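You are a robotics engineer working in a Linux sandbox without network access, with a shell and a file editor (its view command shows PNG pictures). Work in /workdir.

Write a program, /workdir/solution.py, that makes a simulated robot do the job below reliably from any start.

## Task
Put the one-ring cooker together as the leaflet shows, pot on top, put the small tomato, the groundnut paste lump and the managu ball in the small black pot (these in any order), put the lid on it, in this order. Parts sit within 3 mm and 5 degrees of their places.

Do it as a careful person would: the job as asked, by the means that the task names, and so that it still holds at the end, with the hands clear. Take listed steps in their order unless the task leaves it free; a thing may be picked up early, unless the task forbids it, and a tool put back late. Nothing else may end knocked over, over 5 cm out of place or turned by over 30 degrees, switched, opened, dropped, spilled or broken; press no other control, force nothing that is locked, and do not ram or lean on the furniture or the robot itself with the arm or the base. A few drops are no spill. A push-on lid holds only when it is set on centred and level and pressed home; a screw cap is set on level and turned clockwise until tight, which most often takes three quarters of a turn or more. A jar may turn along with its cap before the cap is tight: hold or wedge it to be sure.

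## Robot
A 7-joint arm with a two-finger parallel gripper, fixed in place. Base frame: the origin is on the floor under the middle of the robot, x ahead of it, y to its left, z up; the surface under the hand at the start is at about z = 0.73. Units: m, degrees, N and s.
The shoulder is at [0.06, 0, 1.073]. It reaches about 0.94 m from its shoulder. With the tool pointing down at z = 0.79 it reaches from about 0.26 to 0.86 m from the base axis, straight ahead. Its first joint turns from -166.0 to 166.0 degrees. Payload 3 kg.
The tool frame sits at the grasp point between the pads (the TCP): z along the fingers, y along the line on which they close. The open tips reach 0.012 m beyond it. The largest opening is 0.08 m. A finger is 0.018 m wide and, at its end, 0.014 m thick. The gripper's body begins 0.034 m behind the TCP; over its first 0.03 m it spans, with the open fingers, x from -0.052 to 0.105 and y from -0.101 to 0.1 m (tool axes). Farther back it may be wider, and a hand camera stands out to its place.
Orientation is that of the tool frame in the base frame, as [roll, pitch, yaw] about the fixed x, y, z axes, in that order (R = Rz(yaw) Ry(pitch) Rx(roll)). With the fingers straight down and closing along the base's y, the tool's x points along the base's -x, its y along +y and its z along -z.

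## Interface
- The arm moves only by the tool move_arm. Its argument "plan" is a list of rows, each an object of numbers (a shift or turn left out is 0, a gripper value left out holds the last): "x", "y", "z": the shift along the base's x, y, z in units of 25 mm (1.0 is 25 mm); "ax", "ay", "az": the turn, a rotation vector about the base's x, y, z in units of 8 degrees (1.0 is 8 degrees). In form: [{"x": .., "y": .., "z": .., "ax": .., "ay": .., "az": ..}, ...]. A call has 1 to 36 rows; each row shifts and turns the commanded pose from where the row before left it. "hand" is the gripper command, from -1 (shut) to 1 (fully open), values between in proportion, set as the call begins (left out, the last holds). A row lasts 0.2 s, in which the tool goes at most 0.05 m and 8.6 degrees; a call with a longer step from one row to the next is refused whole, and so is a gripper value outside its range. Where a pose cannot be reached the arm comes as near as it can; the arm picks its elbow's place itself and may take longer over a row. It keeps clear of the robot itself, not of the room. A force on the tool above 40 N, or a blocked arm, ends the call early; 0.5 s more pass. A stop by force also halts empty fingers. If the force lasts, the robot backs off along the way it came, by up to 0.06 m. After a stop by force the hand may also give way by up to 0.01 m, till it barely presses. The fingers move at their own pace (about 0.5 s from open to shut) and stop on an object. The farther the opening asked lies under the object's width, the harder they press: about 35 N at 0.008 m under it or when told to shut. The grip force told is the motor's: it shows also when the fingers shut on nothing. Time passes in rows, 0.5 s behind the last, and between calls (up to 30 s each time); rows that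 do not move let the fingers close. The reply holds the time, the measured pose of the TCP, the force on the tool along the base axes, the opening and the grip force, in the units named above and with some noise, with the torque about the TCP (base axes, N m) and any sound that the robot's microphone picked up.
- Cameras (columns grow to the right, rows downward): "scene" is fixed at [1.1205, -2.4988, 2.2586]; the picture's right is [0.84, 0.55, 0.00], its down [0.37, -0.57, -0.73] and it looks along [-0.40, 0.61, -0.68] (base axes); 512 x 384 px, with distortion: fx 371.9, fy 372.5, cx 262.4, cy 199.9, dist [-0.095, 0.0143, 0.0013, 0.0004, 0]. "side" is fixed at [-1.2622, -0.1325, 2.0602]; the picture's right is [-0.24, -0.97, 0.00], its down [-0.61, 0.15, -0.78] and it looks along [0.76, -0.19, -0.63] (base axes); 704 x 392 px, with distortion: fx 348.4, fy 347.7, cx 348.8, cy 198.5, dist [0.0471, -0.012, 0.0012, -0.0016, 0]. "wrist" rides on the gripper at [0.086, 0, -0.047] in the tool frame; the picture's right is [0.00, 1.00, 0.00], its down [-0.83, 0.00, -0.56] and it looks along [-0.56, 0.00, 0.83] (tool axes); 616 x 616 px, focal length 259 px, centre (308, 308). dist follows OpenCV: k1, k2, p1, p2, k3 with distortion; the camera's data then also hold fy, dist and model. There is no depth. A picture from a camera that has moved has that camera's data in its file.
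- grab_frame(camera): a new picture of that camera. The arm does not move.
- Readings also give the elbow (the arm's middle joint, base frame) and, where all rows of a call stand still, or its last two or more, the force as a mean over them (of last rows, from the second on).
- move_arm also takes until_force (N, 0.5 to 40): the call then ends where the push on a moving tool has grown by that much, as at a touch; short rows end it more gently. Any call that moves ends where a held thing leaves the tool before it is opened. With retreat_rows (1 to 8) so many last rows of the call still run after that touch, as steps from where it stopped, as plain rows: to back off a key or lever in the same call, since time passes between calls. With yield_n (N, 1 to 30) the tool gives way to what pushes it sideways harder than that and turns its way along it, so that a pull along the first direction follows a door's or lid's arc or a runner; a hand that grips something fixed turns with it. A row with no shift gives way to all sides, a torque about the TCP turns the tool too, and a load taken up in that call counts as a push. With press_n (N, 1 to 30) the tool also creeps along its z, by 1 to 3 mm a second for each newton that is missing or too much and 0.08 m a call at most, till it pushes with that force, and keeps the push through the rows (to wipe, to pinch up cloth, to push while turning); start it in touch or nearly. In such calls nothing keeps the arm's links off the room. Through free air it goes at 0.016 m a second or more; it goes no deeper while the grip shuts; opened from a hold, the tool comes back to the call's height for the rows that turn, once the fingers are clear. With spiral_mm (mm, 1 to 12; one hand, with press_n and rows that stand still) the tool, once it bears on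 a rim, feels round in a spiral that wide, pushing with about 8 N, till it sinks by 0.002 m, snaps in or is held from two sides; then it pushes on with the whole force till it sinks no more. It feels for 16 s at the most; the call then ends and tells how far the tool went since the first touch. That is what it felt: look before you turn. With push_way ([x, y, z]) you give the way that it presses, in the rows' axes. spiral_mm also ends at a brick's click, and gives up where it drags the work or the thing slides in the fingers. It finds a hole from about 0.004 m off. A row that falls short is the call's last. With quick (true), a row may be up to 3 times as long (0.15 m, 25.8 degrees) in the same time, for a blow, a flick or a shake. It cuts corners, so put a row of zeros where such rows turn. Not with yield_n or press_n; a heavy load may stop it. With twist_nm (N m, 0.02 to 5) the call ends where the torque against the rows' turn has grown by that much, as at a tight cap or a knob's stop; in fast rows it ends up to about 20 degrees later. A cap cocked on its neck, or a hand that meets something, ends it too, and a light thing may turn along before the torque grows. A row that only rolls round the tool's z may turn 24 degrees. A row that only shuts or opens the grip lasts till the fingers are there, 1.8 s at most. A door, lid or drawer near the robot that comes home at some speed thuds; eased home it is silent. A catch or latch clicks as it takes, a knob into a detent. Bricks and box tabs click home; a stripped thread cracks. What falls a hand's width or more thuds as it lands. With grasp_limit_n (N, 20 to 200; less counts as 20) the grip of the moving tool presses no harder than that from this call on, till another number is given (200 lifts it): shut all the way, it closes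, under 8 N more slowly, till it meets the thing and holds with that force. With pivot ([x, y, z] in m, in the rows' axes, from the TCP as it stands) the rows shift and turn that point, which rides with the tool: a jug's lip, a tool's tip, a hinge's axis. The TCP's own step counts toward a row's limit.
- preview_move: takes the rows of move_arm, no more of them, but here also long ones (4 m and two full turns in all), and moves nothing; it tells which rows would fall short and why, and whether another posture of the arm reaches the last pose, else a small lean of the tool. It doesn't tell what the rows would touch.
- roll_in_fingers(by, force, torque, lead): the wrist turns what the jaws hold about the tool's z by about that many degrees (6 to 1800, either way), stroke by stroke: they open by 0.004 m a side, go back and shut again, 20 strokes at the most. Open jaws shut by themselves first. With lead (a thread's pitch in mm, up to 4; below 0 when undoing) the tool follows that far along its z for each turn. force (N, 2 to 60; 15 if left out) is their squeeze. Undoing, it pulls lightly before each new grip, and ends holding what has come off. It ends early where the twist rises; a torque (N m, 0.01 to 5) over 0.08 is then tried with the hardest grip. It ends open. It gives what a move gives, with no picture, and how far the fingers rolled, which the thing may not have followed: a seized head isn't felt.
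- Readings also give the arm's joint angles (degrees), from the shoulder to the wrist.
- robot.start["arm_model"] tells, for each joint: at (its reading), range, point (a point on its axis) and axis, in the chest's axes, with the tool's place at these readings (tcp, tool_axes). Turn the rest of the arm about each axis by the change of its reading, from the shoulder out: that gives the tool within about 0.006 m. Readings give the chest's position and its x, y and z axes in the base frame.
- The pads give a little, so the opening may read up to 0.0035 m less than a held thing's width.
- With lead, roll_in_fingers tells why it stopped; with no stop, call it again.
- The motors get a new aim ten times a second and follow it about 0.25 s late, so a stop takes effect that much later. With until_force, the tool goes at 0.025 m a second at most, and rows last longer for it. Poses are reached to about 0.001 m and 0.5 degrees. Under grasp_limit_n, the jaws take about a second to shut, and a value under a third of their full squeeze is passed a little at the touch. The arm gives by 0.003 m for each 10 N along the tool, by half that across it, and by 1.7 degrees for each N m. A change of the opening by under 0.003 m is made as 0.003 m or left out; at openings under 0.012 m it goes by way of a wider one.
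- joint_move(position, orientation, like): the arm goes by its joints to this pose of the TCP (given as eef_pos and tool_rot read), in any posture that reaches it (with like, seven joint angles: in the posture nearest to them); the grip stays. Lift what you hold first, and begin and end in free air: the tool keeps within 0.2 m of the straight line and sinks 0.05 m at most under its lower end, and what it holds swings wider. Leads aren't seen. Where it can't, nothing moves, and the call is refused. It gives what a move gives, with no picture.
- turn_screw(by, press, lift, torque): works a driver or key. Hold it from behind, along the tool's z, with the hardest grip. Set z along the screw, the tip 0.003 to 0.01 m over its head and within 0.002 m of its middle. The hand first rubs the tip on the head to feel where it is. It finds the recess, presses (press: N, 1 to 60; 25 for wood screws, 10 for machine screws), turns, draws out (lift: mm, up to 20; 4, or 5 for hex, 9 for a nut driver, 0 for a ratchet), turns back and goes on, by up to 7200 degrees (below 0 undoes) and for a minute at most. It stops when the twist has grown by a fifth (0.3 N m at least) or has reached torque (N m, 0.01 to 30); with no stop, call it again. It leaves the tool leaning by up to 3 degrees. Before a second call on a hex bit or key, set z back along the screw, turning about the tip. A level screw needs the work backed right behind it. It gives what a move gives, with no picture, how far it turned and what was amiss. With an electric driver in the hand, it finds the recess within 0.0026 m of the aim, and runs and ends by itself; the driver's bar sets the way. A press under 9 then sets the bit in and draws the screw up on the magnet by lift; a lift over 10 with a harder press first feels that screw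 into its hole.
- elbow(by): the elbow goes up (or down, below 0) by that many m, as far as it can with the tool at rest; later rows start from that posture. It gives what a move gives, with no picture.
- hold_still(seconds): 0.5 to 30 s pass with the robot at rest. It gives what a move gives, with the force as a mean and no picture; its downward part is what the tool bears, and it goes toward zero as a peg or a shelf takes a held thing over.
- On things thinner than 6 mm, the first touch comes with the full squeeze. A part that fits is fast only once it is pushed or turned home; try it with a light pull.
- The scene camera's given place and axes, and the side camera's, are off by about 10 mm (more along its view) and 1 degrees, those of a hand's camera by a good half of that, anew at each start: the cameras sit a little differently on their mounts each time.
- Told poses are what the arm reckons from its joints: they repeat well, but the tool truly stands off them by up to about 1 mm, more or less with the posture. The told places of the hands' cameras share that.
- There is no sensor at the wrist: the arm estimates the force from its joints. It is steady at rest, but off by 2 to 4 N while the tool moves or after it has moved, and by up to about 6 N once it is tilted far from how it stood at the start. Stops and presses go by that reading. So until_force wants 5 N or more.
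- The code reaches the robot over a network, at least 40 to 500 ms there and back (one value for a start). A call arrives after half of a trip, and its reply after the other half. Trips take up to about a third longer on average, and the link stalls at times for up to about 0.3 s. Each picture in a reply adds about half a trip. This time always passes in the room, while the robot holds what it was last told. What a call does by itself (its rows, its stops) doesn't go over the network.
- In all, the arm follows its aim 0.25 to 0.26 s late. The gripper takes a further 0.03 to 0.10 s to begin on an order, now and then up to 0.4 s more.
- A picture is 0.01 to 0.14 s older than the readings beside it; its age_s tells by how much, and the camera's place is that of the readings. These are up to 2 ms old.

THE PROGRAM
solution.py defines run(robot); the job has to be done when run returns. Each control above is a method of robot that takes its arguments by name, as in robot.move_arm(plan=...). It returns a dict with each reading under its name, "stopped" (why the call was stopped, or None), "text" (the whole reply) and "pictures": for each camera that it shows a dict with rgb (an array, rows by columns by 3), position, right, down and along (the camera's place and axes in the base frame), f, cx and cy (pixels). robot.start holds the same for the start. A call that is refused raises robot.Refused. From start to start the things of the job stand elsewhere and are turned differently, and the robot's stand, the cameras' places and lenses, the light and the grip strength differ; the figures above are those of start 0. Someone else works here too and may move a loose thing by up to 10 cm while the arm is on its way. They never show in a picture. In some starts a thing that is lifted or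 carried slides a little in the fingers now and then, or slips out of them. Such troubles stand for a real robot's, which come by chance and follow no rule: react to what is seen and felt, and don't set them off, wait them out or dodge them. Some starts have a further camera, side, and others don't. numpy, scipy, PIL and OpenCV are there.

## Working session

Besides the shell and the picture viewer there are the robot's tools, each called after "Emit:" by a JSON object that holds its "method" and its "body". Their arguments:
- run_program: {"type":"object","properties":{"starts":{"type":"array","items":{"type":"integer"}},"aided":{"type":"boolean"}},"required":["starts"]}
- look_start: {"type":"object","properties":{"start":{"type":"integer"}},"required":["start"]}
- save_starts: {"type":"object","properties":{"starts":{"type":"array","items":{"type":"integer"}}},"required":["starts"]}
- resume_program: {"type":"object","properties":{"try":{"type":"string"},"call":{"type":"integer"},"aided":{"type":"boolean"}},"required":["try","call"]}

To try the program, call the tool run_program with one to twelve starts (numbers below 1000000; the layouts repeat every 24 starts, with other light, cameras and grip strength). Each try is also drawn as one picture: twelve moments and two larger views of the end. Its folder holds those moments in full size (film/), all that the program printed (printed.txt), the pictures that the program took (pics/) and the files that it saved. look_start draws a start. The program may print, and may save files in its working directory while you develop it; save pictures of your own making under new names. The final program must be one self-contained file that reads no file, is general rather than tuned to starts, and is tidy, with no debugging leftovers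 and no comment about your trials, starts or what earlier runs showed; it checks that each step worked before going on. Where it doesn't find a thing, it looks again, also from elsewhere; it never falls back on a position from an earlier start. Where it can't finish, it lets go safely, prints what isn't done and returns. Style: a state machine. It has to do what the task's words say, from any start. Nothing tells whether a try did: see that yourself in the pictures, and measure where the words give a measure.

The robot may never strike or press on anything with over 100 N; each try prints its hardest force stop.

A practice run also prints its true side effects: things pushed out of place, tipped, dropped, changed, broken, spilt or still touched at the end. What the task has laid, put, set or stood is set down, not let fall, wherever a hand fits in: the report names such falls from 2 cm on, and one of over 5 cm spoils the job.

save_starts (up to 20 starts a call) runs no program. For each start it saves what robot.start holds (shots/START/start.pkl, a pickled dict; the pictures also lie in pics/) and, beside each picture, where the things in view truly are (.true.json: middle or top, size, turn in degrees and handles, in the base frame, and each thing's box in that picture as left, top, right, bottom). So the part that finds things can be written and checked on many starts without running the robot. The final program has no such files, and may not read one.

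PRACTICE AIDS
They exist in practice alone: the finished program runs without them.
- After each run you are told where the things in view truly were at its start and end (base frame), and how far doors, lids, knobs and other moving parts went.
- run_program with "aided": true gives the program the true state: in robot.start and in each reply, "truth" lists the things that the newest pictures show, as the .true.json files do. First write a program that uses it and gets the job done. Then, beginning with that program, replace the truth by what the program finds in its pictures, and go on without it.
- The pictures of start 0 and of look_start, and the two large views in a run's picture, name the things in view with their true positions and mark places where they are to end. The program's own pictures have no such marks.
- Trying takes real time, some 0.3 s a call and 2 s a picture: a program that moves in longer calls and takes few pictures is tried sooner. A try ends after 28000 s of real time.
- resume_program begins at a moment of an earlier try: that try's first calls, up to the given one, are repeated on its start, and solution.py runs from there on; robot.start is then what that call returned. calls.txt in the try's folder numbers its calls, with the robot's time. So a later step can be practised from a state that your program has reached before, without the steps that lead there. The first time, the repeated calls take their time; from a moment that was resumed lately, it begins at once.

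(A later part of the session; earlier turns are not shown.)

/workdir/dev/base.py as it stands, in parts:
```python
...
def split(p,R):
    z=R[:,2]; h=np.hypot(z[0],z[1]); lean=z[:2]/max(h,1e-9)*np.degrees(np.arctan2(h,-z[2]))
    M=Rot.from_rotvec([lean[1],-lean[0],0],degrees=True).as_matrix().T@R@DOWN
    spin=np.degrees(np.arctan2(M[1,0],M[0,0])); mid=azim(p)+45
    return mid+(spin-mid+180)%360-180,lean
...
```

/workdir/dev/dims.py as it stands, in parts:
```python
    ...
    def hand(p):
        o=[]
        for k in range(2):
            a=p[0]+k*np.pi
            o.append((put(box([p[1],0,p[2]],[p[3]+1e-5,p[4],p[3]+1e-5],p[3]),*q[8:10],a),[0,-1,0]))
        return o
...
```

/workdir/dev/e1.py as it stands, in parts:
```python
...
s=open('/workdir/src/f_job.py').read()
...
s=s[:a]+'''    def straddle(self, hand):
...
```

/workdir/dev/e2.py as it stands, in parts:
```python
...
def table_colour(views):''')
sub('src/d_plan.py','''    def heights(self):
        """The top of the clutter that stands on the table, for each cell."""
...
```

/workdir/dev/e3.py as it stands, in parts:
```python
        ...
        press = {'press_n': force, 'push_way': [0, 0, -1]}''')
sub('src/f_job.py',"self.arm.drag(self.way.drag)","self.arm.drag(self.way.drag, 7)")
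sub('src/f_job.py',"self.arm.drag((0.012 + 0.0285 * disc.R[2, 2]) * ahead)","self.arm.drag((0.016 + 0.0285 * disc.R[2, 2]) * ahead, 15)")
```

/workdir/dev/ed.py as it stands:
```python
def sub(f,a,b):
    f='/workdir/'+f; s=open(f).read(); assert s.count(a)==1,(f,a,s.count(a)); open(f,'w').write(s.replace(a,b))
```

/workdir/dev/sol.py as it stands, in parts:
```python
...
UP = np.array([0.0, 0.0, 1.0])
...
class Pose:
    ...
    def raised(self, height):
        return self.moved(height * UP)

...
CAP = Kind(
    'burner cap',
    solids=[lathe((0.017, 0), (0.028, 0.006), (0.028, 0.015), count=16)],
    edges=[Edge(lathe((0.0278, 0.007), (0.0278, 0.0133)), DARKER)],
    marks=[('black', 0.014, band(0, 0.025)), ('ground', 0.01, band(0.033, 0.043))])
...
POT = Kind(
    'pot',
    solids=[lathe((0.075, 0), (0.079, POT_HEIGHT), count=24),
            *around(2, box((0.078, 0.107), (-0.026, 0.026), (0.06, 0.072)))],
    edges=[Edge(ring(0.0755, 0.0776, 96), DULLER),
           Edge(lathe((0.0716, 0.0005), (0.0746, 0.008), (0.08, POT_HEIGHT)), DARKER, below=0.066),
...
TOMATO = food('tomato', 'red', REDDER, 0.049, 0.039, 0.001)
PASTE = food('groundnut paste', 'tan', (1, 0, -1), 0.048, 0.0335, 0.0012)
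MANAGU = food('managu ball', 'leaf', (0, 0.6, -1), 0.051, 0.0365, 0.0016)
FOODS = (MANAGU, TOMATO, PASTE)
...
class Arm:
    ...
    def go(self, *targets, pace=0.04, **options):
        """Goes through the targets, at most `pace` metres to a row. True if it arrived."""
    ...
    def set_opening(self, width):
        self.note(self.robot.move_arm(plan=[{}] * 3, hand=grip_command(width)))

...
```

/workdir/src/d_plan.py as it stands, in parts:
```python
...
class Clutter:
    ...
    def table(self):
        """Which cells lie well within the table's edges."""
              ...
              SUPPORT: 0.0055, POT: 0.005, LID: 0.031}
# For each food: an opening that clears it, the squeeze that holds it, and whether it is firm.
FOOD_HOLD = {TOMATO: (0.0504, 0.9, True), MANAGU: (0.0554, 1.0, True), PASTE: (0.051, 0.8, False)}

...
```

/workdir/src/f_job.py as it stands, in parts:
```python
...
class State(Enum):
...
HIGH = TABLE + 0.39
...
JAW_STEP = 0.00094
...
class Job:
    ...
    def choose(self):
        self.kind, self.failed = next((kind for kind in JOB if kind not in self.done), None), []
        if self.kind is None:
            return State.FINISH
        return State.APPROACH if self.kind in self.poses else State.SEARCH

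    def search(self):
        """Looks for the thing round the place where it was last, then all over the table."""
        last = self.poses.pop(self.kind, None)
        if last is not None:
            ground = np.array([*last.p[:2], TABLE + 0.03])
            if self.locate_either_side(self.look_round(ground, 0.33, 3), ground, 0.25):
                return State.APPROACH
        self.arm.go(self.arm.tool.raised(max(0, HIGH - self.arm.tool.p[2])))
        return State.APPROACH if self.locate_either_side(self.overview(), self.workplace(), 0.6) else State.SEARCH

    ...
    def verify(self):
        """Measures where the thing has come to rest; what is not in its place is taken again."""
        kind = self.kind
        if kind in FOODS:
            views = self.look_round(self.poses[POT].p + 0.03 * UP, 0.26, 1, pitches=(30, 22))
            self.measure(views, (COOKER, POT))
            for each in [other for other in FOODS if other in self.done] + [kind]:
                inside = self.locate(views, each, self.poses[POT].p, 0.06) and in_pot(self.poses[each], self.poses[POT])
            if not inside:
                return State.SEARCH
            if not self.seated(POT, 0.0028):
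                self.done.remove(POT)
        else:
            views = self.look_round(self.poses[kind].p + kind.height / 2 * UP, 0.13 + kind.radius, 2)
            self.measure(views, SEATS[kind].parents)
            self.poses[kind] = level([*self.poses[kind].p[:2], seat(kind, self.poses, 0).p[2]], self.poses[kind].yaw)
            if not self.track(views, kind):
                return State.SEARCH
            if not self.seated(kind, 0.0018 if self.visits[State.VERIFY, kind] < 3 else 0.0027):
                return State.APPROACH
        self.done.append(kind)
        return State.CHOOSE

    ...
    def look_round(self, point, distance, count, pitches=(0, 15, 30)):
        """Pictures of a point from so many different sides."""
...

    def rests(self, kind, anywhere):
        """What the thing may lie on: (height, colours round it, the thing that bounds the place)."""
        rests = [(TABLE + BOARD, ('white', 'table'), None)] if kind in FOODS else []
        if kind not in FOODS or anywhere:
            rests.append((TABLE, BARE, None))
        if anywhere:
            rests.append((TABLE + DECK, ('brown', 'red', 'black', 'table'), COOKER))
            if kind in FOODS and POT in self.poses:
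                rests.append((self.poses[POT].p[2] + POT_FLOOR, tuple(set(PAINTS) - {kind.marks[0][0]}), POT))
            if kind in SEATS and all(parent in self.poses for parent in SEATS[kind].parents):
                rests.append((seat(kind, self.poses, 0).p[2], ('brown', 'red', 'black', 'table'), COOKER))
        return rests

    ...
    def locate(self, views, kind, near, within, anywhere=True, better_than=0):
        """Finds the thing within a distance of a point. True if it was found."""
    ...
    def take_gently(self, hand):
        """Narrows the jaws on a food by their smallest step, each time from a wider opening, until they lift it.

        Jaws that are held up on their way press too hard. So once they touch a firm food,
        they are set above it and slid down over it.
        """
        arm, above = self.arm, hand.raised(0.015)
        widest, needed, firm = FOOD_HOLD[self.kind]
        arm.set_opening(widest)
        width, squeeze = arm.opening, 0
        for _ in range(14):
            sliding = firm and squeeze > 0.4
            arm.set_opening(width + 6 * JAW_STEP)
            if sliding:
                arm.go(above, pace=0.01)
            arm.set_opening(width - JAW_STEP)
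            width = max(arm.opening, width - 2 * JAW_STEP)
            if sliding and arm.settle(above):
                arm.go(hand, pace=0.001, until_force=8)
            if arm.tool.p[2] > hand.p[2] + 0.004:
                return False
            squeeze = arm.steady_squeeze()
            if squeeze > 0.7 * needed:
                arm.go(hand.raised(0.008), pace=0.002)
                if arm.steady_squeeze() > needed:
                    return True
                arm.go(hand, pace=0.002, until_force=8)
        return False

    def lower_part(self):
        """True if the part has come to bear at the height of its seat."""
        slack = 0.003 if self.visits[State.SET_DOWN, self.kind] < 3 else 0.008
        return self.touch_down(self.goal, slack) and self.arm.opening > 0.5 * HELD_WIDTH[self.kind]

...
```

```bash
cd /workdir/dev; python3 - <<'EOF'
from ed import sub
sub('src/f_job.py','''        Jaws that are held up on their way press too hard. So once they touch a firm food,
        they are set above it and slid down over it.
        """
        arm, above = self.arm, hand.raised(0.015)
        widest, needed, firm = FOOD_HOLD[self.kind]
        arm.set_opening(widest)
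        width, squeeze = arm.opening, 0
        for _ in range(14):
            sliding = firm and squeeze > 0.4
            arm.set_opening(width + 6 * JAW_STEP)
            if sliding:
                arm.go(above, pace=0.01)
            arm.set_opening(width - JAW_STEP)
''','''        Jaws that are held up on their way bite too hard, and then the food is let go at once.
        Once they touch a firm food, they are set above it and slid down over it instead.
        """
        arm, above = self.arm, hand.raised(0.015)
        widest, needed, most = FOOD_HOLD[self.kind]
        needed *= 0.85 if self.visits[State.GRASP, self.kind] > 1 else 1
        arm.set_opening(widest)
        width, squeeze = arm.opening, 0
        for _ in range(14):
            sliding = self.kind is not PASTE and squeeze > 0.4
            arm.set_opening(width + 6 * JAW_STEP)
            if sliding:
                arm.go(above, pace=0.01)
            arm.set_opening(width - JAW_STEP)
            if arm.squeeze > most or arm.opening < width - 2.9 * JAW_STEP:
                return False
''')
sub('src/d_plan.py','''# For each food: an opening that clears it, the squeeze that holds it, and whether it is firm.
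FOOD_HOLD = {TOMATO: (0.0504, 0.9, True), MANAGU: (0.0554, 1.0, True), PASTE: (0.051, 0.8, False)}''','''# For each food: an opening that clears it, the squeeze that holds it, and the most that it is to bear.
FOOD_HOLD = {TOMATO: (0.0504, 0.9, 7), MANAGU: (0.0554, 1.0, 7), PASTE: (0.051, 0.78, 2.3)}''')
sub('src/f_job.py','''        """Looks for the thing round the place where it was last, then all over the table."""
''','''        """Looks for the thing round the place where it was last, in the pot, and then all over the table."""
''')
sub('src/f_job.py','''                return State.APPROACH
        self.arm.go(self.arm.tool.raised(max(0, HIGH - self.arm.tool.p[2])))
''','''                return State.APPROACH
        if self.kind in FOODS and POT in self.done and self.locate(self.look_into_pot(), self.kind, self.poses[POT].p, 0.06):
            return State.APPROACH
        self.arm.go(self.arm.tool.raised(max(0, HIGH - self.arm.tool.p[2])))
''')
sub('src/f_job.py','''            views = self.look_round(self.poses[POT].p + 0.03 * UP, 0.26, 1, pitches=(30, 22))
''','''            views = self.look_into_pot()
''')
sub('src/f_job.py','''    def rests(self, kind, anywhere):''','''    def look_into_pot(self):
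        return self.look_round(self.poses[POT].p + 0.03 * UP, 0.26, 1, pitches=(30, 22))

    def rests(self, kind, anywhere):''')
EOF
for r in 67:135 67:139 73:150; do echo "--- $r"; ./lg.sh $r "grasp burner cap -> CARRY" "verify burner cap -> CHOOSE" all | sed -E "s/ r-?[0-9.]+ / /" | cut -c1-140 | head -48; done
```

```text
--- 67:135
== grasp burner cap -> CARRY cpu0.0
  #53 129.3s n7  [0.7712, 0.2878, 0.7661] s98 p0.3 w0.0542 g44.0 F[1.0, -0.1, -0.6]    
  #54 134.5s n22  [0.7498, -0.0184, 0.8729] s121 p0.0 w0.0542 g43.9 F[1.1, -0.5, -2.1]    
== carry burner cap -> LINE_UP cpu0.2
   held True [0.75, -0.0176, 0.8571] y-0.4 t0.5 slid [ 0.5 -0.1 -1. ] 0.93/46 c0.84 err[1.0, 2.4, 0.6] dy-2.4 tt0
   measure burner crown [0.7494, -0.0175, 0.792] y0.4 t0.0 0.93/105 c0.73 err[0.4, 1.5, 0.5] dy0.4 tt0
== line_up burner cap -> SET_DOWN cpu0.3
  #56 138.0s n10 {'until_force': 12} [0.7492, -0.0187, 0.8343] s121 p0.4 w0.0542 g43.4 F[0.3, 0.3, 0.0]    
  #57 139.4s n3  [0.7492, -0.0187, 0.8344] s121 p0.4 w0.0542 g44.8 F[0.2, 0.3, 0.0]    
  #58 140.8s n3  [0.749, -0.0175, 0.8342] s121 p0.4 w0.0542 g43.6 F[0.5, 0.2, -0.2]    
  #59 143.9s n23 uf5 [0.7497, -0.0173, 0.8261] s121 p0.4 w0.0542 g44.1 F[0.8, 0.7, 0.9] STOP row 12: touch
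== set_down burner cap -> RECOVER cpu0.0
  #60 145.9s n6  [0.7489, -0.0171, 0.8662] s121 p0.4 w0.0542 g44.0 F[-0.1, -0.1, -0.4]    
   held True [0.749, -0.0171, 0.8504] y-0.4 t0.2 slid [ 0.7 -0.1 -1.1] 0.89/46 c0.82 err[-0.0, 1.9, 0.9] dy-2.4 tt0
  #62 149.3s n9  [0.7981, -0.1076, 1.0138] s127 p0.1 w0.0542 g44.6 F[1.5, -0.2, -0.7]    
  #64 153.7s n15  [0.6783, -0.0869, 1.0136] s51 p0.4 w0.0542 g44.0 F[0.6, 0.2, -1.5]    
   track cooker True [0.7499, -0.0185, 0.73] y0.0 t0.0 0.84/429 c0.69 err[-0.1, 1.5, 0.0] dy0.0 tt0
== recover burner cap -> CARRY cpu1.0
  #66 156.6s n7  [0.6785, -0.0871, 1.0335] s52 p0.4 w0.0542 g44.3 F[0.5, -0.4, -0.9]    
  #67 159.9s n12  [0.7501, -0.0182, 0.8717] s46 p-0.0 w0.0542 g44.4 F[1.7, -0.8, -0.5]    
== carry burner cap -> LINE_UP cpu0.2
   held True [0.7496, -0.0179, 0.8561] y-75.0 t0.5 slid [ 0.7 -0.1 -1.1] 0.96/46 c0.91 err[0.5, 2.0, 0.6] dy-2.0 tt0
   measure burner crown [0.7497, -0.0173, 0.792] y0.4 t0.0 0.97/101 c0.82 err[0.7, 1.7, 0.5] dy0.4 tt0
== line_up burner cap -> SET_DOWN cpu0.3
  #69 163.5s n10 {'until_force': 12} [0.75, -0.0175, 0.8335] s46 p0.4 w0.0542 g44.2 F[0.7, 0.6, -0.1]    
  #70 166.5s n23 uf5 [0.7503, -0.0173, 0.8262] s46 p0.4 w0.0542 g44.1 F[1.3, -0.1, 1.1] STOP row 11: touch
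== set_down burner cap -> RECOVER cpu0.0
  #71 168.5s n6  [0.7498, -0.0174, 0.866] s46 p0.7 w0.0542 g43.8 F[0.1, -0.3, 0.0]    
   held True [0.749, -0.0172, 0.8501] y-75.1 t0.2 slid [ 0.7 -0.  -1.1] 0.98/46 c0.94 err[0.1, 1.8, 0.6] dy-2.1 tt0
  #73 171.9s n9  [0.6774, -0.0883, 1.014] s51 p0.2 w0.0542 g43.8 F[0.5, 0.3, -1.2]    
  #75 176.1s n14  [0.6654, 0.0332, 1.0141] s-34 p-0.4 w0.0542 g43.9 F[0.9, -0.4, -0.5]    
   locate pot False
   track cooker True [0.75, -0.0184, 0.73] y-0.1 t0.0 0.76/417 c0.70 err[-0.0, 1.6, 0.0] dy-0.1 tt0
== recover burner cap -> CARRY cpu1.5
  #77 179.5s n7  [0.6651, 0.0333, 1.0341] s-35 p-0.4 w0.0542 g43.8 F[1.1, 0.0, -0.7]    
  #78 182.8s n12  [0.7507, -0.019, 0.871] s-28 p0.3 w0.0542 g44.0 F[0.5, -1.0, -0.1]    
== carry burner cap -> LINE_UP cpu0.1
   held True [0.7495, -0.0176, 0.8551] y-150.0 t0.2 slid [ 0.7 -0.  -1.1] 0.85/46 c0.89 err[-0.5, 2.5, 0.6] dy-2.0 tt0
   measure burner crown [0.7495, -0.0176, 0.792] y0.3 t0.0 0.97/97 c0.79 err[0.5, 1.4, 0.5] dy0.3 tt0
== line_up burner cap -> SET_DOWN cpu0.3
  #80 186.1s n10 {'until_force': 12} [0.751, -0.0184, 0.8349] s-28 p0.3 w0.0542 g44.0 F[-0.4, 0.0, -1.2]    
  #81 187.5s n3  [0.7511, -0.0194, 0.8347] s-28 p0.6 w0.0542 g44.0 F[-0.3, -0.2, -1.2]    
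  #82 188.9s n3  [0.7505, -0.0183, 0.8334] s-28 p0.4 w0.0542 g43.8 F[0.1, -0.6, -1.0]    
  #83 190.3s n3  [0.7505, -0.0195, 0.8341] s-28 p0.4 w0.0542 g44.1 F[-0.1, -0.5, -1.0]    
  #84 193.7s n23 uf5 [0.7503, -0.0197, 0.8259] s-28 p0.2 w0.0542 g43.8 F[0.2, -0.8, -0.3] STOP row 13: touch
  #85 195.2s n3 h0.738 [0.7505, -0.0197, 0.8259] s-28 p0.6 w0.0693 g0.1 F[1.0, -0.6, -0.7]    
  #86 197.8s n9  [0.7505, -0.0194, 0.8557] s-28 p0.6 w0.0693 g0.0 F[0.8, -0.3, -0.8]    
  #87 199.6s n5  [0.7502, -0.0191, 0.9157] s-28 p0.6 w0.0693 g0.1 F[0.8, 0.3, -0.2]    
--- 67:139
== grasp burner cap -> CARRY cpu0.0
  #51 116.4s n7  [0.4018, 0.7376, 0.7688] s34 p-15.1 w0.0543 g39.6 F[-0.5, 0.3, -0.8]    
  #52 121.3s n21  [0.615, 0.5153, 0.8746] s57 p-14.6 w0.0543 g40.1 F[0.1, -0.3, -0.4]    
== carry burner cap -> LINE_UP cpu0.2
   held True [0.6155, 0.5158, 0.8564] y0.0 t0.3 slid [-0.2  0.1 -0.6] 0.89/45 c0.67 err[0.5, -1.2, -0.1] dy-4.0 tt1
   measure burner crown [0.6152, 0.5151, 0.792] y59.7 t0.0 1.00/113 c0.72 err[1.2, -0.9, 0.5] dy-0.3 tt0
== line_up burner cap -> SET_DOWN cpu0.3
  #54 124.3s n10 {'until_force': 12} [0.6146, 0.5143, 0.8367] s57 p-15.1 w0.0543 g40.0 F[-0.8, -0.4, 0.3]    
  #55 127.7s n23 uf5 [0.6151, 0.5147, 0.8273] s57 p-15.1 w0.0543 g39.7 F[0.5, -1.4, 1.6] STOP row 14: touch
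== set_down burner cap -> RECOVER cpu0.0
  #56 129.4s n6  [0.6143, 0.5143, 0.8672] s57 p-15.1 w0.0543 g40.0 F[0.0, -0.2, -0.7]    
   held True [0.615, 0.5148, 0.8491] y0.0 t0.5 slid [-0.1  0.1 -0.7] 0.89/46 c0.64 err[0.9, -1.3, 0.6] dy-4.0 tt0
  #58 132.3s n9  [0.6376, 0.419, 1.0134] s67 p0.1 w0.0543 g39.5 F[0.3, -0.2, -0.3]    
  #60 136.4s n15  [0.5268, 0.4693, 1.0138] s-17 p0.2 w0.0543 g40.0 F[-0.1, -1.3, 0.2]    
   track cooker True [0.6159, 0.5155, 0.73] y45.0 t0.0 0.79/408 c0.63 err[0.5, -0.9, 0.0] dy0.0 tt0
== recover burner cap -> CARRY cpu1.1
  #62 138.8s n7  [0.5268, 0.4696, 1.0331] s-17 p0.2 w0.0543 g39.8 F[0.1, -0.5, -1.1]    
  #63 141.9s n12  [0.6134, 0.5149, 0.8744] s-17 p-14.8 w0.0543 g39.8 F[0.2, -0.6, 0.2]    
== carry burner cap -> LINE_UP cpu0.2
   held True [0.6153, 0.5148, 0.856] y-74.6 t0.2 slid [-0.2  0.  -0.5] 0.93/46 c0.64 err[0.3, -1.2, 0.5] dy-4.6 tt0
   measure burner crown [0.6151, 0.5148, 0.792] y59.8 t0.0 0.96/112 c0.78 err[0.1, -1.2, 0.5] dy-0.2 tt0
== line_up burner cap -> SET_DOWN cpu0.3
  #65 144.9s n10 {'until_force': 12} [0.6138, 0.515, 0.837] s-17 p-14.7 w0.0543 g40.2 F[0.8, 1.0, 0.8]    
  #66 146.1s n3  [0.6136, 0.5151, 0.8366] s-17 p-14.8 w0.0543 g39.7 F[0.4, -0.3, -0.1]    
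  #67 149.4s n23 uf5 [0.6134, 0.5153, 0.8274] s-17 p-14.8 w0.0543 g39.7 F[0.9, -1.0, 1.1] STOP row 14: touch
== set_down burner cap -> RECOVER cpu0.0
  #68 151.2s n6  [0.613, 0.5154, 0.8665] s-17 p-14.8 w0.0543 g40.1 F[0.4, -0.9, -0.2]    
   held True [0.615, 0.5152, 0.848] y-74.6 t0.4 slid [-0.3  0.1 -0.5] 0.87/46 c0.65 err[-0.1, -0.8, 0.5] dy-4.6 tt1
  #70 154.0s n9  [0.5275, 0.4696, 1.0145] s-18 p-0.1 w0.0543 g40.3 F[0.0, -0.4, 0.1]    
  #72 157.9s n15  [0.6371, 0.4187, 1.0147] s67 p0.0 w0.0543 g39.9 F[-0.8, -0.4, -0.2]    
   track cooker True [0.6158, 0.5154, 0.73] y44.9 t0.0 0.78/411 c0.63 err[0.4, -1.0, 0.0] dy-0.1 tt0
== recover burner cap -> CARRY cpu1.0
  #74 160.4s n7  [0.6375, 0.4189, 1.0346] s67 p0.1 w0.0543 g39.7 F[0.4, 0.2, -1.5]    
  #75 163.5s n12  [0.6143, 0.5136, 0.8741] s57 p-14.8 w0.0543 g40.1 F[0.3, 0.2, -0.4]    
== carry burner cap -> LINE_UP cpu0.1
   held True [0.6148, 0.5142, 0.856] y-0.1 t0.2 slid [-0.3  0.2 -0.5] 0.85/46 c0.69 err[0.8, -0.9, 0.5] dy-4.1 tt1
   measure burner crown [0.6151, 0.5148, 0.792] y59.7 t0.0 0.95/111 c0.72 err[0.1, -1.2, 0.5] dy-0.3 tt0
== line_up burner cap -> SET_DOWN cpu0.2
  #77 166.4s n10 {'until_force': 12} [0.6143, 0.5147, 0.8364] s57 p-14.8 w0.0543 g39.9 F[-0.6, -0.6, 0.6]    
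  #78 167.6s n3  [0.615, 0.5138, 0.8365] s57 p-14.6 w0.0543 g40.4 F[0.1, -0.7, 0.4]    
  #79 171.1s n23 uf5 [0.6154, 0.514, 0.8268] s57 p-14.6 w0.0543 g39.9 F[0.1, -1.0, 1.8] STOP row 14: touch
  #80 172.4s n3 h0.738 [0.6154, 0.514, 0.8268] s57 p-14.6 w0.0692 g0.0 F[-0.2, -0.2, 0.6]    
  #81 174.8s n9  [0.615, 0.5139, 0.856] s57 p-14.6 w0.0692 g0.0 F[0.3, -1.1, -0.5]    
  #82 176.4s n5  [0.6148, 0.5138, 0.9168] s57 p-14.6 w0.0692 g0.1 F[-0.4, -0.2, -0.5]    
== set_down burner cap -> VERIFY cpu0.0
  #83 178.5s n7  [0.6158, 0.5128, 0.9001] s60 p-0.1 w0.0692 g0.0 F[-0.9, -0.5, 1.8]    
  #85 182.4s n15  [0.612, 0.5133, 0.8986] s-15 p-0.0 w0.0692 g0.1 F[0.0, -0.4, 1.0]    
   measure burner crown [0.6151, 0.5148, 0.792] y59.7 t0.0 0.08/5 c0.01 err[0.1, -1.2, 0.5] dy-0.3 tt0
--- 73:150
== grasp burner cap -> CARRY cpu0.0
  #53 131.7s n7  [0.7696, 0.3928, 0.7688] s21 p-14.8 w0.0543 g41.1 F[-0.4, -0.4, -1.9]    
  #54 137.1s n22  [0.7501, 0.0782, 0.8755] s43 p-14.7 w0.0543 g40.7 F[0.6, 1.5, -1.1]    
== carry burner cap -> LINE_UP cpu0.2
   held True [0.7505, 0.078, 0.8569] y-0.2 t0.2 slid [ 0.2  0.1 -0.5] 0.90/42 c0.47 err[0.5, -2.0, 0.4] dy1.8 tt0
   measure burner crown [0.7505, 0.0785, 0.792] y0.2 t0.0 0.93/109 c0.78 err[0.5, -2.5, 0.5] dy-0.8 tt0
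== line_up burner cap -> SET_DOWN cpu0.4
  #56 140.9s n10 {'until_force': 12} [0.7503, 0.0793, 0.8365] s43 p-14.7 w0.0543 g40.6 F[-0.3, 0.5, -1.3]    
  #57 144.3s n23 uf5 [0.7501, 0.0788, 0.8281] s43 p-14.7 w0.0543 g41.3 F[0.3, 0.5, -0.1] STOP row 13: touch
== set_down burner cap -> RECOVER cpu0.0
  #58 146.3s n6  [0.7498, 0.079, 0.8677] s43 p-14.7 w0.0543 g41.2 F[0.0, 0.5, -1.3]    
   held True [0.7497, 0.0787, 0.8491] y-0.2 t0.3 slid [ 0.3  0.1 -0.5] 0.81/42 c0.36 err[-0.3, -2.4, 0.6] dy1.8 tt0
  #60 149.7s n9  [0.6881, 0.0013, 1.0141] s52 p0.0 w0.0543 g40.9 F[-0.5, 0.7, -1.8]    
  #62 154.4s n15  [0.8094, -0.0017, 1.014] s126 p-0.0 w0.0543 g40.4 F[-0.5, -0.5, -2.6]    
   track cooker True [0.7502, 0.0779, 0.73] y-0.1 t0.0 0.88/440 c0.76 err[0.2, -2.1, 0.0] dy-0.1 tt0
== recover burner cap -> CARRY cpu1.1
  #64 157.5s n7  [0.8094, -0.0016, 1.034] s126 p0.1 w0.0543 g40.7 F[0.4, -0.4, -1.7]    
  #65 160.9s n12  [0.7514, 0.0792, 0.8751] s119 p-14.8 w0.0543 g40.7 F[-0.1, -0.4, -0.7]    
== carry burner cap -> LINE_UP cpu0.2
   held True [0.7507, 0.0787, 0.8566] y75.2 t0.5 slid [ 0.3  0.1 -0.6] 0.90/42 c0.35 err[-0.2, -2.4, 0.1] dy2.2 tt0
   measure burner crown [0.7501, 0.0784, 0.792] y0.1 t0.0 0.93/108 c0.73 err[0.1, -2.6, 0.5] dy-0.9 tt0
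== line_up burner cap -> SET_DOWN cpu0.4
  #67 164.6s n10 {'until_force': 12} [0.7506, 0.0792, 0.8358] s119 p-14.2 w0.0543 g41.0 F[-1.0, -1.0, -1.1]    
  #68 166.0s n3  [0.7503, 0.0789, 0.837] s119 p-14.2 w0.0543 g41.2 F[-0.9, -0.8, -1.2]    
  #69 167.4s n3  [0.7516, 0.0789, 0.8366] s119 p-14.9 w0.0543 g41.5 F[-0.7, -0.7, -2.0]    
  #70 170.7s n23 uf5 [0.7516, 0.0789, 0.8277] s119 p-14.9 w0.0543 g41.1 F[-0.6, -1.2, 0.0] STOP row 12: touch
== set_down burner cap -> RECOVER cpu0.0
  #71 172.7s n6  [0.7512, 0.0788, 0.8681] s119 p-14.9 w0.0543 g40.7 F[0.6, -1.2, -0.9]    
   held True [0.7507, 0.0784, 0.8496] y75.2 t0.5 slid [ 0.3  0.1 -0.6] 0.93/42 c0.43 err[0.7, -2.7, 0.1] dy2.2 tt0
  #73 176.3s n9  [0.8096, -0.0013, 1.0139] s127 p0.3 w0.0543 g41.5 F[-0.2, -0.2, -2.5]    
  #75 181.0s n15  [0.6884, 0.0006, 1.0136] s51 p-0.0 w0.0543 g41.0 F[-0.6, 0.4, -1.4]    
   track cooker True [0.7499, 0.0779, 0.73] y-0.1 t0.0 0.87/440 c0.77 err[-0.1, -2.1, 0.0] dy-0.1 tt0
== recover burner cap -> CARRY cpu1.3
  #77 184.0s n7  [0.6884, 0.0005, 1.0333] s51 p0.0 w0.0543 g41.3 F[0.5, 0.1, -1.8]    
  #78 187.4s n12  [0.7499, 0.0793, 0.8744] s43 p-14.3 w0.0543 g40.6 F[0.0, 0.3, -0.5]    
== carry burner cap -> LINE_UP cpu0.2
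   held True [0.7499, 0.0789, 0.8559] y-0.1 t0.2 slid [ 0.3  0.2 -0.6] 0.90/42 c0.38 err[-0.1, -2.1, 0.4] dy1.9 tt1
   measure burner crown [0.7501, 0.0785, 0.792] y0.2 t0.0 0.89/109 c0.81 err[0.1, -2.5, 0.5] dy-0.8 tt0
== line_up burner cap -> SET_DOWN cpu0.4
  #80 191.1s n10 {'until_force': 12} [0.7498, 0.0786, 0.837] s44 p-14.6 w0.0543 g40.9 F[0.5, -1.1, -0.1]    
  #81 194.4s n23 uf5 [0.7505, 0.0781, 0.8279] s44 p-14.6 w0.0543 g41.6 F[0.6, -0.8, 0.4] STOP row 12: touch
  #82 196.0s n3 h0.738 [0.7505, 0.0781, 0.8279] s44 p-14.6 w0.0692 g0.0 F[0.6, -0.5, 0.3]    
  #83 198.6s n9  [0.7497, 0.0783, 0.8576] s44 p-14.6 w0.0692 g0.1 F[0.3, 0.8, -0.3]    
  #84 200.4s n5  [0.7496, 0.0784, 0.9178] s44 p-14.6 w0.0692 g0.1 F[-0.4, 1.0, -0.6]    
== set_down burner cap -> VERIFY cpu0.0
  #85 203.1s n7  [0.7498, 0.0763, 0.9013] s45 p0.2 w0.0692 g0.1 F[-1.2, 0.6, -1.7]    
  #87 207.6s n15  [0.7468, 0.0793, 0.8995] s-30 p-0.2 w0.0692 g0.0 F[-0.1, -0.1, 0.2]    
   measure burner crown [0.7501, 0.0785, 0.792] y0.2 t0.0 0.48/24 c0.01 err[0.1, -1.5, 0.5] dy-0.8 tt0
```

```bash
cd /workdir/dev; cat > t_touch.py <<'EOF'
import sys,glob,re,collections
import numpy as np
SEAT={'burner crown':0.792,'burner cap':0.806,'pan support':0.788,'pot':0.834,'lid':0.906}
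R=collections.defaultdict(list)
for run in sys.argv[1:]:
  for d in sorted(glob.glob(f'/workdir/runs/{int(run):03d}_start*')):
    z=held=None
    for l in open(d+'/log.txt'):
        m=re.match(r"  #\d+ \S+ n(\d+) (\{.*\})? ?\[([^\]]*)\]",l)
        if m:
            z=float(m[3].split(',')[2])
            if "'until_force': 5" in l: touch=z
        m=re.match(r"   held True \[([^\]]*)\]",l)
        if m: off=z-float(m[1].split(',')[2])
        m=re.match(r"== set_down (.*) -> (\w+)",l)
        if m and m[1] in SEAT: R[m[1]].append(f"{(touch-off-SEAT[m[1]])*1000:.1f}"+('*' if m[2]!='VERIFY' else ''))
for k,v in R.items(): print(k,' '.join(sorted(v,key=lambda s:float(s.rstrip('*')))))
EOF
python3 t_touch.py 57 67 73
```

```text
burner crown -0.6 -0.4 -0.3 -0.3 -0.3 -0.2 -0.2 -0.1 -0.1 -0.1 -0.1 0.0 0.0 0.1 0.1 0.2 0.3 0.3 0.5 0.6 0.7 0.8 0.8 0.9 1.1 1.1 1.2 1.3 1.3 1.4 1.5 2.1 2.3 2.3 2.5 2.8* 3.0 3.7* 5.2* 10.2*
burner cap 0.5 0.5 0.6 0.7 1.1 1.1 1.5 1.6 1.6 1.7 1.8 1.8 2.0 2.0 2.2 2.2 2.3 2.3 2.3 2.4 2.4 2.4 2.6 2.6* 2.7 2.7 2.7 2.8 2.9 2.9 3.0 3.0* 3.1 3.1* 3.2* 3.3 3.3* 3.4 3.5* 4.0 4.3* 4.6*
pan support -1.8* -0.5 -0.5 -0.5 -0.5 -0.4 -0.3 -0.3 -0.2 -0.2 -0.1 -0.1 -0.1 -0.1 -0.1 -0.0 0.0 0.0 0.1 0.1 0.1 0.1 0.1 0.1 0.2 0.3 0.3 0.3 0.3 0.3 0.4 0.6 0.6 0.8 1.8
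pot -1.0 -0.8 -0.4 -0.3 -0.2 -0.1 -0.1 -0.1 -0.1 -0.1 0.0 0.0 0.0 0.0 0.1 0.1 0.2 0.2 0.3 0.4 0.4 0.5 0.5 0.5 0.5 0.6 0.7 0.7 0.7 0.7 0.9 1.0 1.3
lid -1.6 -1.3 -1.2 -1.1 -1.1 -1.1 -1.1 -1.0 -1.0 -0.9 -0.9 -0.9 -0.9 -0.9 -0.9 -0.8 -0.8 -0.8 -0.8 -0.7 -0.7 -0.7 -0.6 -0.6 -0.5 -0.5 -0.4 -0.4 -0.3 -0.2 -0.2 -0.1 0.0 6.1* 6.3* 6.3 7.0*
```

```bash
cd /workdir/dev; python3 - <<'EOF'
from ed import sub
sub('src/f_job.py','''        slack = 0.003 if self.visits[State.SET_DOWN, self.kind] < 3 else 0.008
''','''        slack = 0.0035 if self.visits[State.SET_DOWN, self.kind] < 3 else 0.008
        if self.kind is CAP:  # the fingertips meet the crown just before the cap is home
            slack += 0.002
''')
EOF
grep -c "set_down lid -> RECOVER" ../runs/0{57,67,73}_start*/log.txt | grep -v ":0"; grep -c "set_down burner crown -> RECOVER" ../runs/0{57,67,73}_start*/log.txt | grep -v ":0";  grep -c "set_down pan support -> RECOVER" ../runs/0{57,67,73}_start*/log.txt | grep -v ":0"; grep -H "locate cooker True" ../runs/0{27,57,67,73}_start*/log.txt | cut -c9-160
```

```text
../runs/057_start120/log.txt:1
../runs/057_start122/log.txt:2
../runs/057_start120/log.txt:1
../runs/057_start130/log.txt:1
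../runs/067_start138/log.txt:1
../runs/073_start151/log.txt:1
../runs/057_start124/log.txt:1
027_start111/log.txt:   locate cooker True [0.7699, -0.0189, 0.73] y0.1 t0.0 0.65/137 c0.39 err[19.9, 1.1, 0.0] dy0.1 tt0
027_start111/log.txt:   locate cooker True [0.7498, -0.0208, 0.73] y0.0 t0.0 1.00/127 c0.35 err[-0.2, -0.8, 0.0] dy0.0 tt0
027_start112/log.txt:   locate cooker True [0.8012, -0.1679, 0.73] y-0.1 t0.0 0.87/93 c0.36 err[1.2, 2.1, 0.0] dy-0.1 tt0
027_start112/log.txt:   locate cooker True [0.7999, -0.1704, 0.73] y0.1 t0.0 0.97/89 c0.30 err[-0.1, -0.4, 0.0] dy0.1 tt0
027_start118/log.txt:   locate cooker True [0.7497, -0.0164, 0.73] y0.1 t0.0 0.80/133 c0.55 err[-0.3, 3.6, -0.0] dy0.1 tt0
027_start118/log.txt:   locate cooker True [0.7521, -0.0192, 0.73] y0.0 t0.0 0.92/136 c0.35 err[2.1, 0.8, 0.0] dy0.0 tt0
057_start122/log.txt:   locate cooker True [0.7205, -0.0169, 0.73] y0.2 t0.0 0.75/149 c0.30 err[-29.5, 3.1, 0.0] dy0.2 tt0
057_start122/log.txt:   locate cooker True [0.7524, -0.0199, 0.73] y0.1 t0.0 0.97/69 c0.30 err[2.4, 0.1, 0.0] dy0.1 tt0
057_start124/log.txt:   locate cooker True [0.752, 0.0258, 0.73] y-0.9 t0.0 0.93/72 c0.71 err[2.0, -4.2, 0.0] dy-0.9 tt0
057_start124/log.txt:   locate cooker True [0.7039, 0.0301, 0.73] y-0.1 t0.0 0.79/419 c0.69 err[-46.1, 0.1, -0.0] dy-0.1 tt0
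057_start124/log.txt:   locate cooker True [0.751, 0.0294, 0.73] y-0.0 t0.0 0.95/441 c0.77 err[1.0, -0.6, -0.0] dy-0.0 tt0
073_start144/log.txt:   locate cooker True [0.6111, 0.5028, 0.73] y45.0 t0.0 0.60/121 c0.70 err[-4.3, -13.6, 0.0] dy-0.0 tt0
073_start144/log.txt:   locate cooker True [0.6155, 0.5158, 0.73] y45.0 t0.0 0.99/346 c0.63 err[0.1, -0.6, -0.0] dy-0.0 tt0
073_start165/log.txt:   locate cooker True [0.7537, -0.1188, 0.73] y1.9 t0.0 0.55/99 c0.70 err[3.7, 1.1, 0.0] dy1.9 tt0
073_start165/log.txt:   locate cooker True [0.7491, -0.1189, 0.73] y-0.1 t0.0 0.78/293 c0.57 err[-0.9, 1.1, 0.0] dy-0.1 tt0
```

```bash
cd /workdir/dev; cat t_moved.py | head -30; python3 t_moved.py 27 57 67 73 2>&1 | tail -20; grep -h -A3 "^   held True" ../runs/0{67,73}_start*/log.txt | grep measure | sed -E 's/ \[.*t[0-9.]+ ([0-9.]+)\/([0-9]+) .*/ \1 \2/' | awk '{k=$2; s=$(NF-1); n=$NF; if (s<0.7||n<40) print k,s,n}' | sort | uniq -c | sort -k2,2 -k3,3n | awk '{printf "%s:%s/%s(x%s) ",$2,$3,$4,$1}'
```

```text
import glob,re,sys,numpy as np
for run in sys.argv[1:]:
  for d in sorted(glob.glob(f'/workdir/runs/{run}_*')):
    L=open(d+'/log.txt').read().split('\n'); home={}; out=[]; taken=set()
    for l in L:
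        m=re.match(r'    ([a-z ]+) \[(.*?)\]',l)
        if m: home[m[1]]=np.array(eval(m[2]))
        m=re.match(r'== (grasp|nudge) (.*) ->',l)
        if m: taken.add(m[2])
        m=re.match(r'   (?:track|locate) ([a-z ]+) True \[(.*?)\]',l)
        if m and m[1] in home and m[1] not in taken:
            p=np.array(eval(m[2])); g=np.linalg.norm((p-home[m[1]])[:2])
            if g>0.015: out.append(f"{m[1]} {g:.3f} r{np.hypot(home[m[1]][0]-.06,home[m[1]][1]):.2f}->{np.hypot(p[0]-.06,p[1]):.2f}"); home[m[1]]=p
    if out: print(d[-12:],out)
burner:0.00/0(x1) burner:0.25/110(x1) burner:0.30/107(x1) burner:0.60/16(x1) burner:0.92/24(x1) burner:0.96/24(x1) burner:0.97/31(x1) burner:0.97/33(x1) burner:1.00/26(x1) burner:1.00/27(x1) burner:1.00/32(x1) burner:1.00/35(x1) cooker:0.00/0(x42) cooker:0.16/4(x1) cooker:0.24/6(x1) cooker:0.25/257(x1) cooker:0.28/7(x2) cooker:0.36/15(x1) cooker:0.44/11(x1) cooker:0.50/184(x1) cooker:0.53/183(x1) cooker:0.55/187(x1) cooker:0.56/18(x1) cooker:0.57/182(x1) cooker:0.58/181(x1) cooker:0.60/15(x1) cooker:0.65/162(x1) cooker:0.66/140(x1) cooker:0.69/192(x1) cooker:0.76/19(x1) cooker:1.00/34(x1) pan:0.00/0(x5) pan:0.32/25(x1) pan:0.32/9(x1) pan:0.45/62(x1) pan:0.53/92(x1) pan:0.55/71(x1) pan:0.57/90(x1) pan:0.58/96(x1) pan:0.59/95(x1) pan:0.59/96(x1) pan:0.60/87(x1) pan:0.60/90(x1) pan:0.62/97(x2) pan:0.63/106(x1) pan:0.63/107(x1) pan:0.64/44(x1) pan:0.64/88(x1) pan:0.65/100(x1) pan:0.65/92(x1) pan:0.65/93(x1) pan:0.66/101(x1) pan:0.66/65(x1) pan:0.67/98(x1) pan:0.68/93(x1) pan:0.69/91(x1) pot:0.00/0(x8) pot:0.32/8(x1) pot:0.56/81(x1) pot:0.64/188(x1) pot:0.64/234(x1) pot:0.65/252(x1) pot:0.66/221(x1) pot:0.67/198(x1) pot:0.68/201(x1) pot:0.68/218(x1) pot:0.69/223(x1) 
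```

```bash
cd /workdir/dev; python3 t_moved.py 027 057 067 073 2>&1 | tail -20; grep -B3 -A1 "measure pot .* 0.00/0" ../runs/0{67,73}_start*/log.txt | grep "== line_up\|held" | cut -c9-150 | head -20
```

```text
027_start110 ['burner cap 0.055 r0.87->0.92']
027_start111 ['cooker 0.020 r0.69->0.71', 'cooker 0.020 r0.71->0.69']
027_start112 ['lid 0.060 r0.83->0.78']
057_start121 ['burner cap 0.090 r0.69->0.77']
057_start122 ['pot 0.087 r0.59->0.50', 'cooker 0.031 r0.69->0.66', 'cooker 0.032 r0.66->0.69']
057_start124 ['burner cap 0.073 r0.86->0.79', 'cooker 0.047 r0.69->0.64', 'cooker 0.047 r0.64->0.69']
057_start127 ['pan support 0.069 r0.56->0.53']
057_start129 ['pot 0.099 r0.54->0.62']
067_start133 ['burner cap 0.081 r0.87->0.90']
067_start136 ['burner crown 0.072 r0.79->0.82']
067_start138 ['pan support 0.057 r0.57->0.61']
067_start142 ['pan support 0.068 r0.54->0.60']
073_start144 ['lid 0.097 r0.79->0.69']
073_start147 ['burner cap 0.054 r0.70->0.75']
067_start134/log.txt-   held True [0.7501, -0.1194, 0.9555] y0.2 t0.5 slid [-0.2  0.2  0.6] 0.91/237 c0.92 err[-0.8, 0.8, -1.0] dy-1.8 tt1
067_start134/log.txt-== line_up lid -> SET_DOWN cpu0.3
067_start138/log.txt-   held True [0.6849, 0.4479, 0.9537] y-17.0 t2.3 slid [-0.3 -2.3  1.9] 0.87/224 c0.89 err[0.2, 1.2, -1.8] dy5.0 tt3
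067_start138/log.txt-   held True [0.6856, 0.4447, 0.9568] y-17.4 t0.5 slid [-0.3 -2.   1.9] 0.90/224 c0.88 err[-0.5, 0.5, -1.7] dy4.6 tt1
067_start138/log.txt-== line_up lid -> SET_DOWN cpu0.9
067_start139/log.txt-   held True [0.6157, 0.5157, 0.9564] y-15.1 t0.6 slid [ 0.2 -0.1  0.1] 0.86/242 c0.88 err[0.6, -0.5, -1.1] dy5.9 tt1
067_start139/log.txt-== line_up lid -> SET_DOWN cpu0.4
073_start144/log.txt-   held True [0.6152, 0.5156, 0.9564] y-0.0 t0.1 slid [ 0.5 -0.1 -0.4] 0.86/177 c0.83 err[0.2, -0.4, -1.1] dy-3.0 tt0
073_start144/log.txt-== line_up lid -> SET_DOWN cpu0.4
073_start149/log.txt-   held True [0.8004, -0.019, 0.956] y0.2 t0.8 slid [-0.3  0.3  0.2] 0.98/204 c0.88 err[-0.5, -0.3, -1.5] dy-1.8 tt1
073_start149/log.txt-== line_up lid -> SET_DOWN cpu0.4
073_start158/log.txt-   held True [0.7507, -0.1202, 0.9556] y-1.5 t1.7 slid [-0.1 -1.4  0.3] 0.95/226 c0.87 err[-0.7, -0.6, -1.0] dy-5.5 tt2
073_start158/log.txt-== line_up lid -> SET_DOWN cpu0.5
073_start165/log.txt-   held True [0.75, -0.1194, 0.9563] y0.1 t0.3 slid [ 0.6  0.1 -0. ] 0.94/224 c0.88 err[-0.9, -0.4, -1.2] dy-1.9 tt0
073_start165/log.txt-== line_up lid -> SET_DOWN cpu0.3
```

```bash
cd /workdir/dev; grep -B6 -A8 "locate cooker True" ../runs/057_start124/log.txt | sed -E "s/ r-?[0-9.]+ / /" | cut -c1-140; echo; grep -B4 -A3 "locate cooker True" ../runs/073_start1{44,65}/log.txt -h | cut -c1-140; grep -c "locate cooker False" ../runs/0{57,67,73}_start*/log.txt | grep -v ":0" | wc -l
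```

```text
   seated burner cap True [ 0.3  0.  -0. ] [0.7509, 0.0295, 0.806] y-0.3 t0.0
== verify burner cap -> CHOOSE cpu0.6
== choose pan support -> APPROACH cpu0.0
   plan ([27.109, 0.598, 0.771, -16.238, 0.0, 0.0], 0.0, None) cpu0.1
  #70 149.2s n19 {'hand': -0.35} [0.5915, 0.2721, 0.8709] s-44 p-0.0 w0.0262 g0.0 F[0.0, -0.9, 1.7]    
  #71 PIC
   locate cooker True [0.752, 0.0258, 0.73] y-0.9 t0.0 0.93/72 c0.71 err[2.0, -4.2, 0.0] dy-0.9 tt0
   track pan support True [0.548, 0.2859, 0.73] y73.7 t0.0 0.95/983 c0.93 err[1.0, -0.1, -0.0] dy-0.3 tt0
  #72 151.8s n7 {'hand': -0.35} [0.5914, 0.2727, 0.8116] s-43 p-0.0 w0.0262 g0.2 F[-0.1, -1.5, 0.1]    
  #73 PIC
   track pan support True [0.5479, 0.2854, 0.73] y73.7 t0.0 0.97/743 c0.95 err[0.9, -0.6, 0.0] dy-0.3 tt0
== approach pan support -> GRASP cpu1.0
  #74 155.4s n13 {'until_force': 8} [0.5916, 0.2733, 0.7703] s-44 p0.3 w0.0262 g0.1 F[-0.1, -1.3, 1.0]    
  #75 156.6s n3  [0.5909, 0.2719, 0.7706] s-43 p-0.0 w0.0262 g0.1 F[-0.1, -1.0, 0.6]    
  #76 157.8s n3  [0.5912, 0.2727, 0.7711] s-43 p-0.4 w0.0262 g0.0 F[0.6, -0.7, -0.5]    
--
== grasp pan support -> CARRY cpu0.0
  #78 161.1s n7  [0.5917, 0.2729, 0.7911] s-43 p-0.1 w0.0061 g24.5 F[-1.0, -2.2, -1.8]    
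  #79 166.4s n23  [0.7969, 0.0246, 0.8828] s-3 p-0.1 w0.0061 g25.4 F[0.8, -2.4, -0.6]    
  #80 167.6s n3  [0.7978, 0.025, 0.8791] s-3 p0.2 w0.0061 g25.0 F[-0.5, -2.2, -1.9]    
== carry pan support -> LINE_UP cpu0.1
  #81 PIC
   locate cooker True [0.7039, 0.0301, 0.73] y-0.1 t0.0 0.79/419 c0.69 err[-46.1, 0.1, -0.0] dy-0.1 tt0
   held True [0.7525, 0.0257, 0.8386] y89.2 t0.5 slid [ 0.  -0.1 -0.3] 0.97/495 c0.95 err[0.6, -0.2, -0.4] dy0.2 tt1
   measure cooker [0.7039, 0.0301, 0.73] y-0.0 t0.0 0.79/419 c0.69 err[-46.1, 0.1, -0.0] dy-0.0 tt0
  #82 170.9s n9  [0.7483, 0.0295, 0.8829] s-2 p-0.2 w0.0061 g24.9 F[-0.5, -1.0, -1.0]    
  #83 172.1s n3  [0.7494, 0.0304, 0.8789] s-2 p-0.2 w0.0061 g25.4 F[-1.0, -2.0, -0.9]    
  #84 PIC
   held True [0.7044, 0.0301, 0.8381] y90.2 t0.1 slid [ 0.  -0.  -0.3] 0.96/496 c0.96 err[1.5, 0.1, 0.1] dy0.2 tt0
   measure cooker [0.704, 0.03, 0.73] y-0.1 t0.0 0.57/277 c0.51 err[-46.0, 0.0, -0.0] dy-0.1 tt0
== line_up pan support -> SET_DOWN cpu1.4
--
  #87 PIC
   held True [0.7065, 0.0305, 0.8456] y89.8 t2.2 slid [-0.9 -0.2  0.7] 0.96/618 c0.96 err[1.6, -0.5, 0.6] dy-0.2 tt2
  #88 180.1s n9  [0.6032, 0.0258, 1.0143] s-0 p0.1 w0.0061 g25.2 F[0.1, -0.8, -2.6]    
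  #89 PIC
  #90 184.0s n15  [0.6818, -0.0677, 1.014] s84 p-0.1 w0.0061 g24.4 F[-0.1, -0.5, 0.8]    
  #91 PIC
   locate cooker True [0.751, 0.0294, 0.73] y-0.0 t0.0 0.95/441 c0.77 err[1.0, -0.6, -0.0] dy-0.0 tt0
   track cooker True [0.751, 0.0294, 0.73] y-0.0 t0.0 0.95/441 c0.77 err[1.0, -0.6, -0.0] dy-0.0 tt0
== recover pan support -> CARRY cpu2.1
  #92 187.4s n7  [0.6814, -0.0676, 1.0341] s84 p-0.1 w0.0061 g25.2 F[-0.6, -2.5, -0.3]    
  #93 190.7s n13  [0.7511, 0.0754, 0.8829] s84 p1.3 w0.0061 g24.8 F[-1.3, -0.6, -0.5]    
  #94 191.8s n3  [0.7503, 0.0749, 0.8791] s84 p1.1 w0.0061 g24.9 F[-1.2, -0.9, -0.6]    
== carry pan support -> LINE_UP cpu0.1
  #95 PIC
   held True [0.7509, 0.0286, 0.8382] y179.9 t0.1 slid [-0.8 -0.1  0.7] 0.97/618 c0.89 err[0.9, -0.3, 0.2] dy-0.1 tt0

  #44 PIC
   track burner cap True [0.5272, 0.6539, 0.73] y-0.0 t0.0 0.97/89 c0.92 err[0.2, -1.1, 0.5] dy-5.0 tt0
  #45 121.8s n7 {'hand': 0.8} [0.5245, 0.6557, 0.7895] s105 p36.2 r-0.0 w0.0724 g0.0 F[-1.2, -0.4, 0.0]    
  #46 PIC
   locate cooker True [0.6111, 0.5028, 0.73] y45.0 t0.0 0.60/121 c0.70 err[-4.3, -13.6, 0.0] dy-0.0 tt0
   track burner cap True [0.5275, 0.6543, 0.73] y-0.0 t0.0 0.93/90 c0.97 err[0.5, -0.7, 0.5] dy-5.0 tt0
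== approach burner cap -> GRASP cpu1.3
  #47 126.3s n13 {'until_force': 8} [0.5244, 0.656, 0.7496] s105 p35.9 r-0.3 w0.0724 g0.1 F[-0.9, -0.1, 1.5]    
--
  #50 135.3s n16  [0.6083, 0.5048, 0.8765] s117 p36.2 r0.1 w0.054 g40.0 F[-2.1, 1.3, 1.1]    
  #51 136.6s n0 {'by': 0.2} [0.6082, 0.5052, 0.8765] s117 p36.2 r0.1 w0.054 g40.0 F[-2.7, -0.5, 0.5]   el-12 
== carry burner cap -> LINE_UP cpu0.2
  #52 PIC
   locate cooker True [0.6155, 0.5158, 0.73] y45.0 t0.0 0.99/346 c0.63 err[0.1, -0.6, -0.0] dy-0.0 tt0
   held True [0.6111, 0.504, 0.8563] y0.1 t0.2 slid [-0.1 -0.2  0.1] 1.00/67 c0.87 err[0.1, -0.1, -0.2] dy-4.9 tt1
   measure burner crown [0.6165, 0.5158, 0.792] y-14.7 t0.0 1.00/32 c0.14 err[0.5, -1.2, 0.5] dy0.3 tt0
  #53 139.8s n6  [0.6137, 0.5167, 0.8756] s117 p36.2 r0.1 w0.054 g39.7 F[-2.6, -1.5, -0.7]    
--
== choose pan support -> APPROACH cpu0.0
   plan ([11.176, 0.497, 0.771, 7.922, -0.0, 0.0], 0.0, None) cpu0.2
  #77 176.3s n13 {'hand': -0.35} [0.5485, 0.0958, 0.871] s-3 p0.1 r-0.1 w0.0262 g0.1 F[2.2, -0.7, -0.2]    
  #78 PIC
   locate cooker True [0.7537, -0.1188, 0.73] y1.9 t0.0 0.55/99 c0.70 err[3.7, 1.1, 0.0] dy1.9 tt0
   track pan support True [0.593, 0.1025, 0.73] y7.9 t0.0 0.98/660 c0.94 err[-0.0, 0.5, 0.0] dy-0.1 tt0
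  #79 178.8s n6 {'hand': -0.35} [0.5485, 0.0962, 0.811] s-3 p-0.2 r0.1 w0.0262 g0.1 F[2.1, -0.4, 0.5]    
  #80 PIC
--
  #94 209.3s n6  [0.7007, -0.1234, 0.9729] s16 p-0.1 r0.0 w0.0201 g0.1 F[1.3, -0.7, -0.3]    
  #95 PIC
  #96 213.2s n15  [0.7356, -0.0672, 0.9733] s-64 p0.1 r0.1 w0.0201 g0.0 F[0.5, 1.2, -0.1]    
  #97 PIC
   locate cooker True [0.7491, -0.1189, 0.73] y-0.1 t0.0 0.78/293 c0.57 err[-0.9, 1.1, 0.0] dy-0.1 tt0
   measure cooker [0.7491, -0.1191, 0.73] y-0.1 t0.0 0.67/543 c0.55 err[-0.9, 0.9, 0.0] dy-0.1 tt0
   track pan support True [0.7558, -0.1183, 0.7908] y1.7 t2.6 0.77/804 c0.84 err[-0.2, 0.7, -1.2] dy-0.3 tt2
   seated pan support False [6.7 0.8 2.8] [0.7558, -0.1183, 0.7908] y1.7 t2.6
31
```

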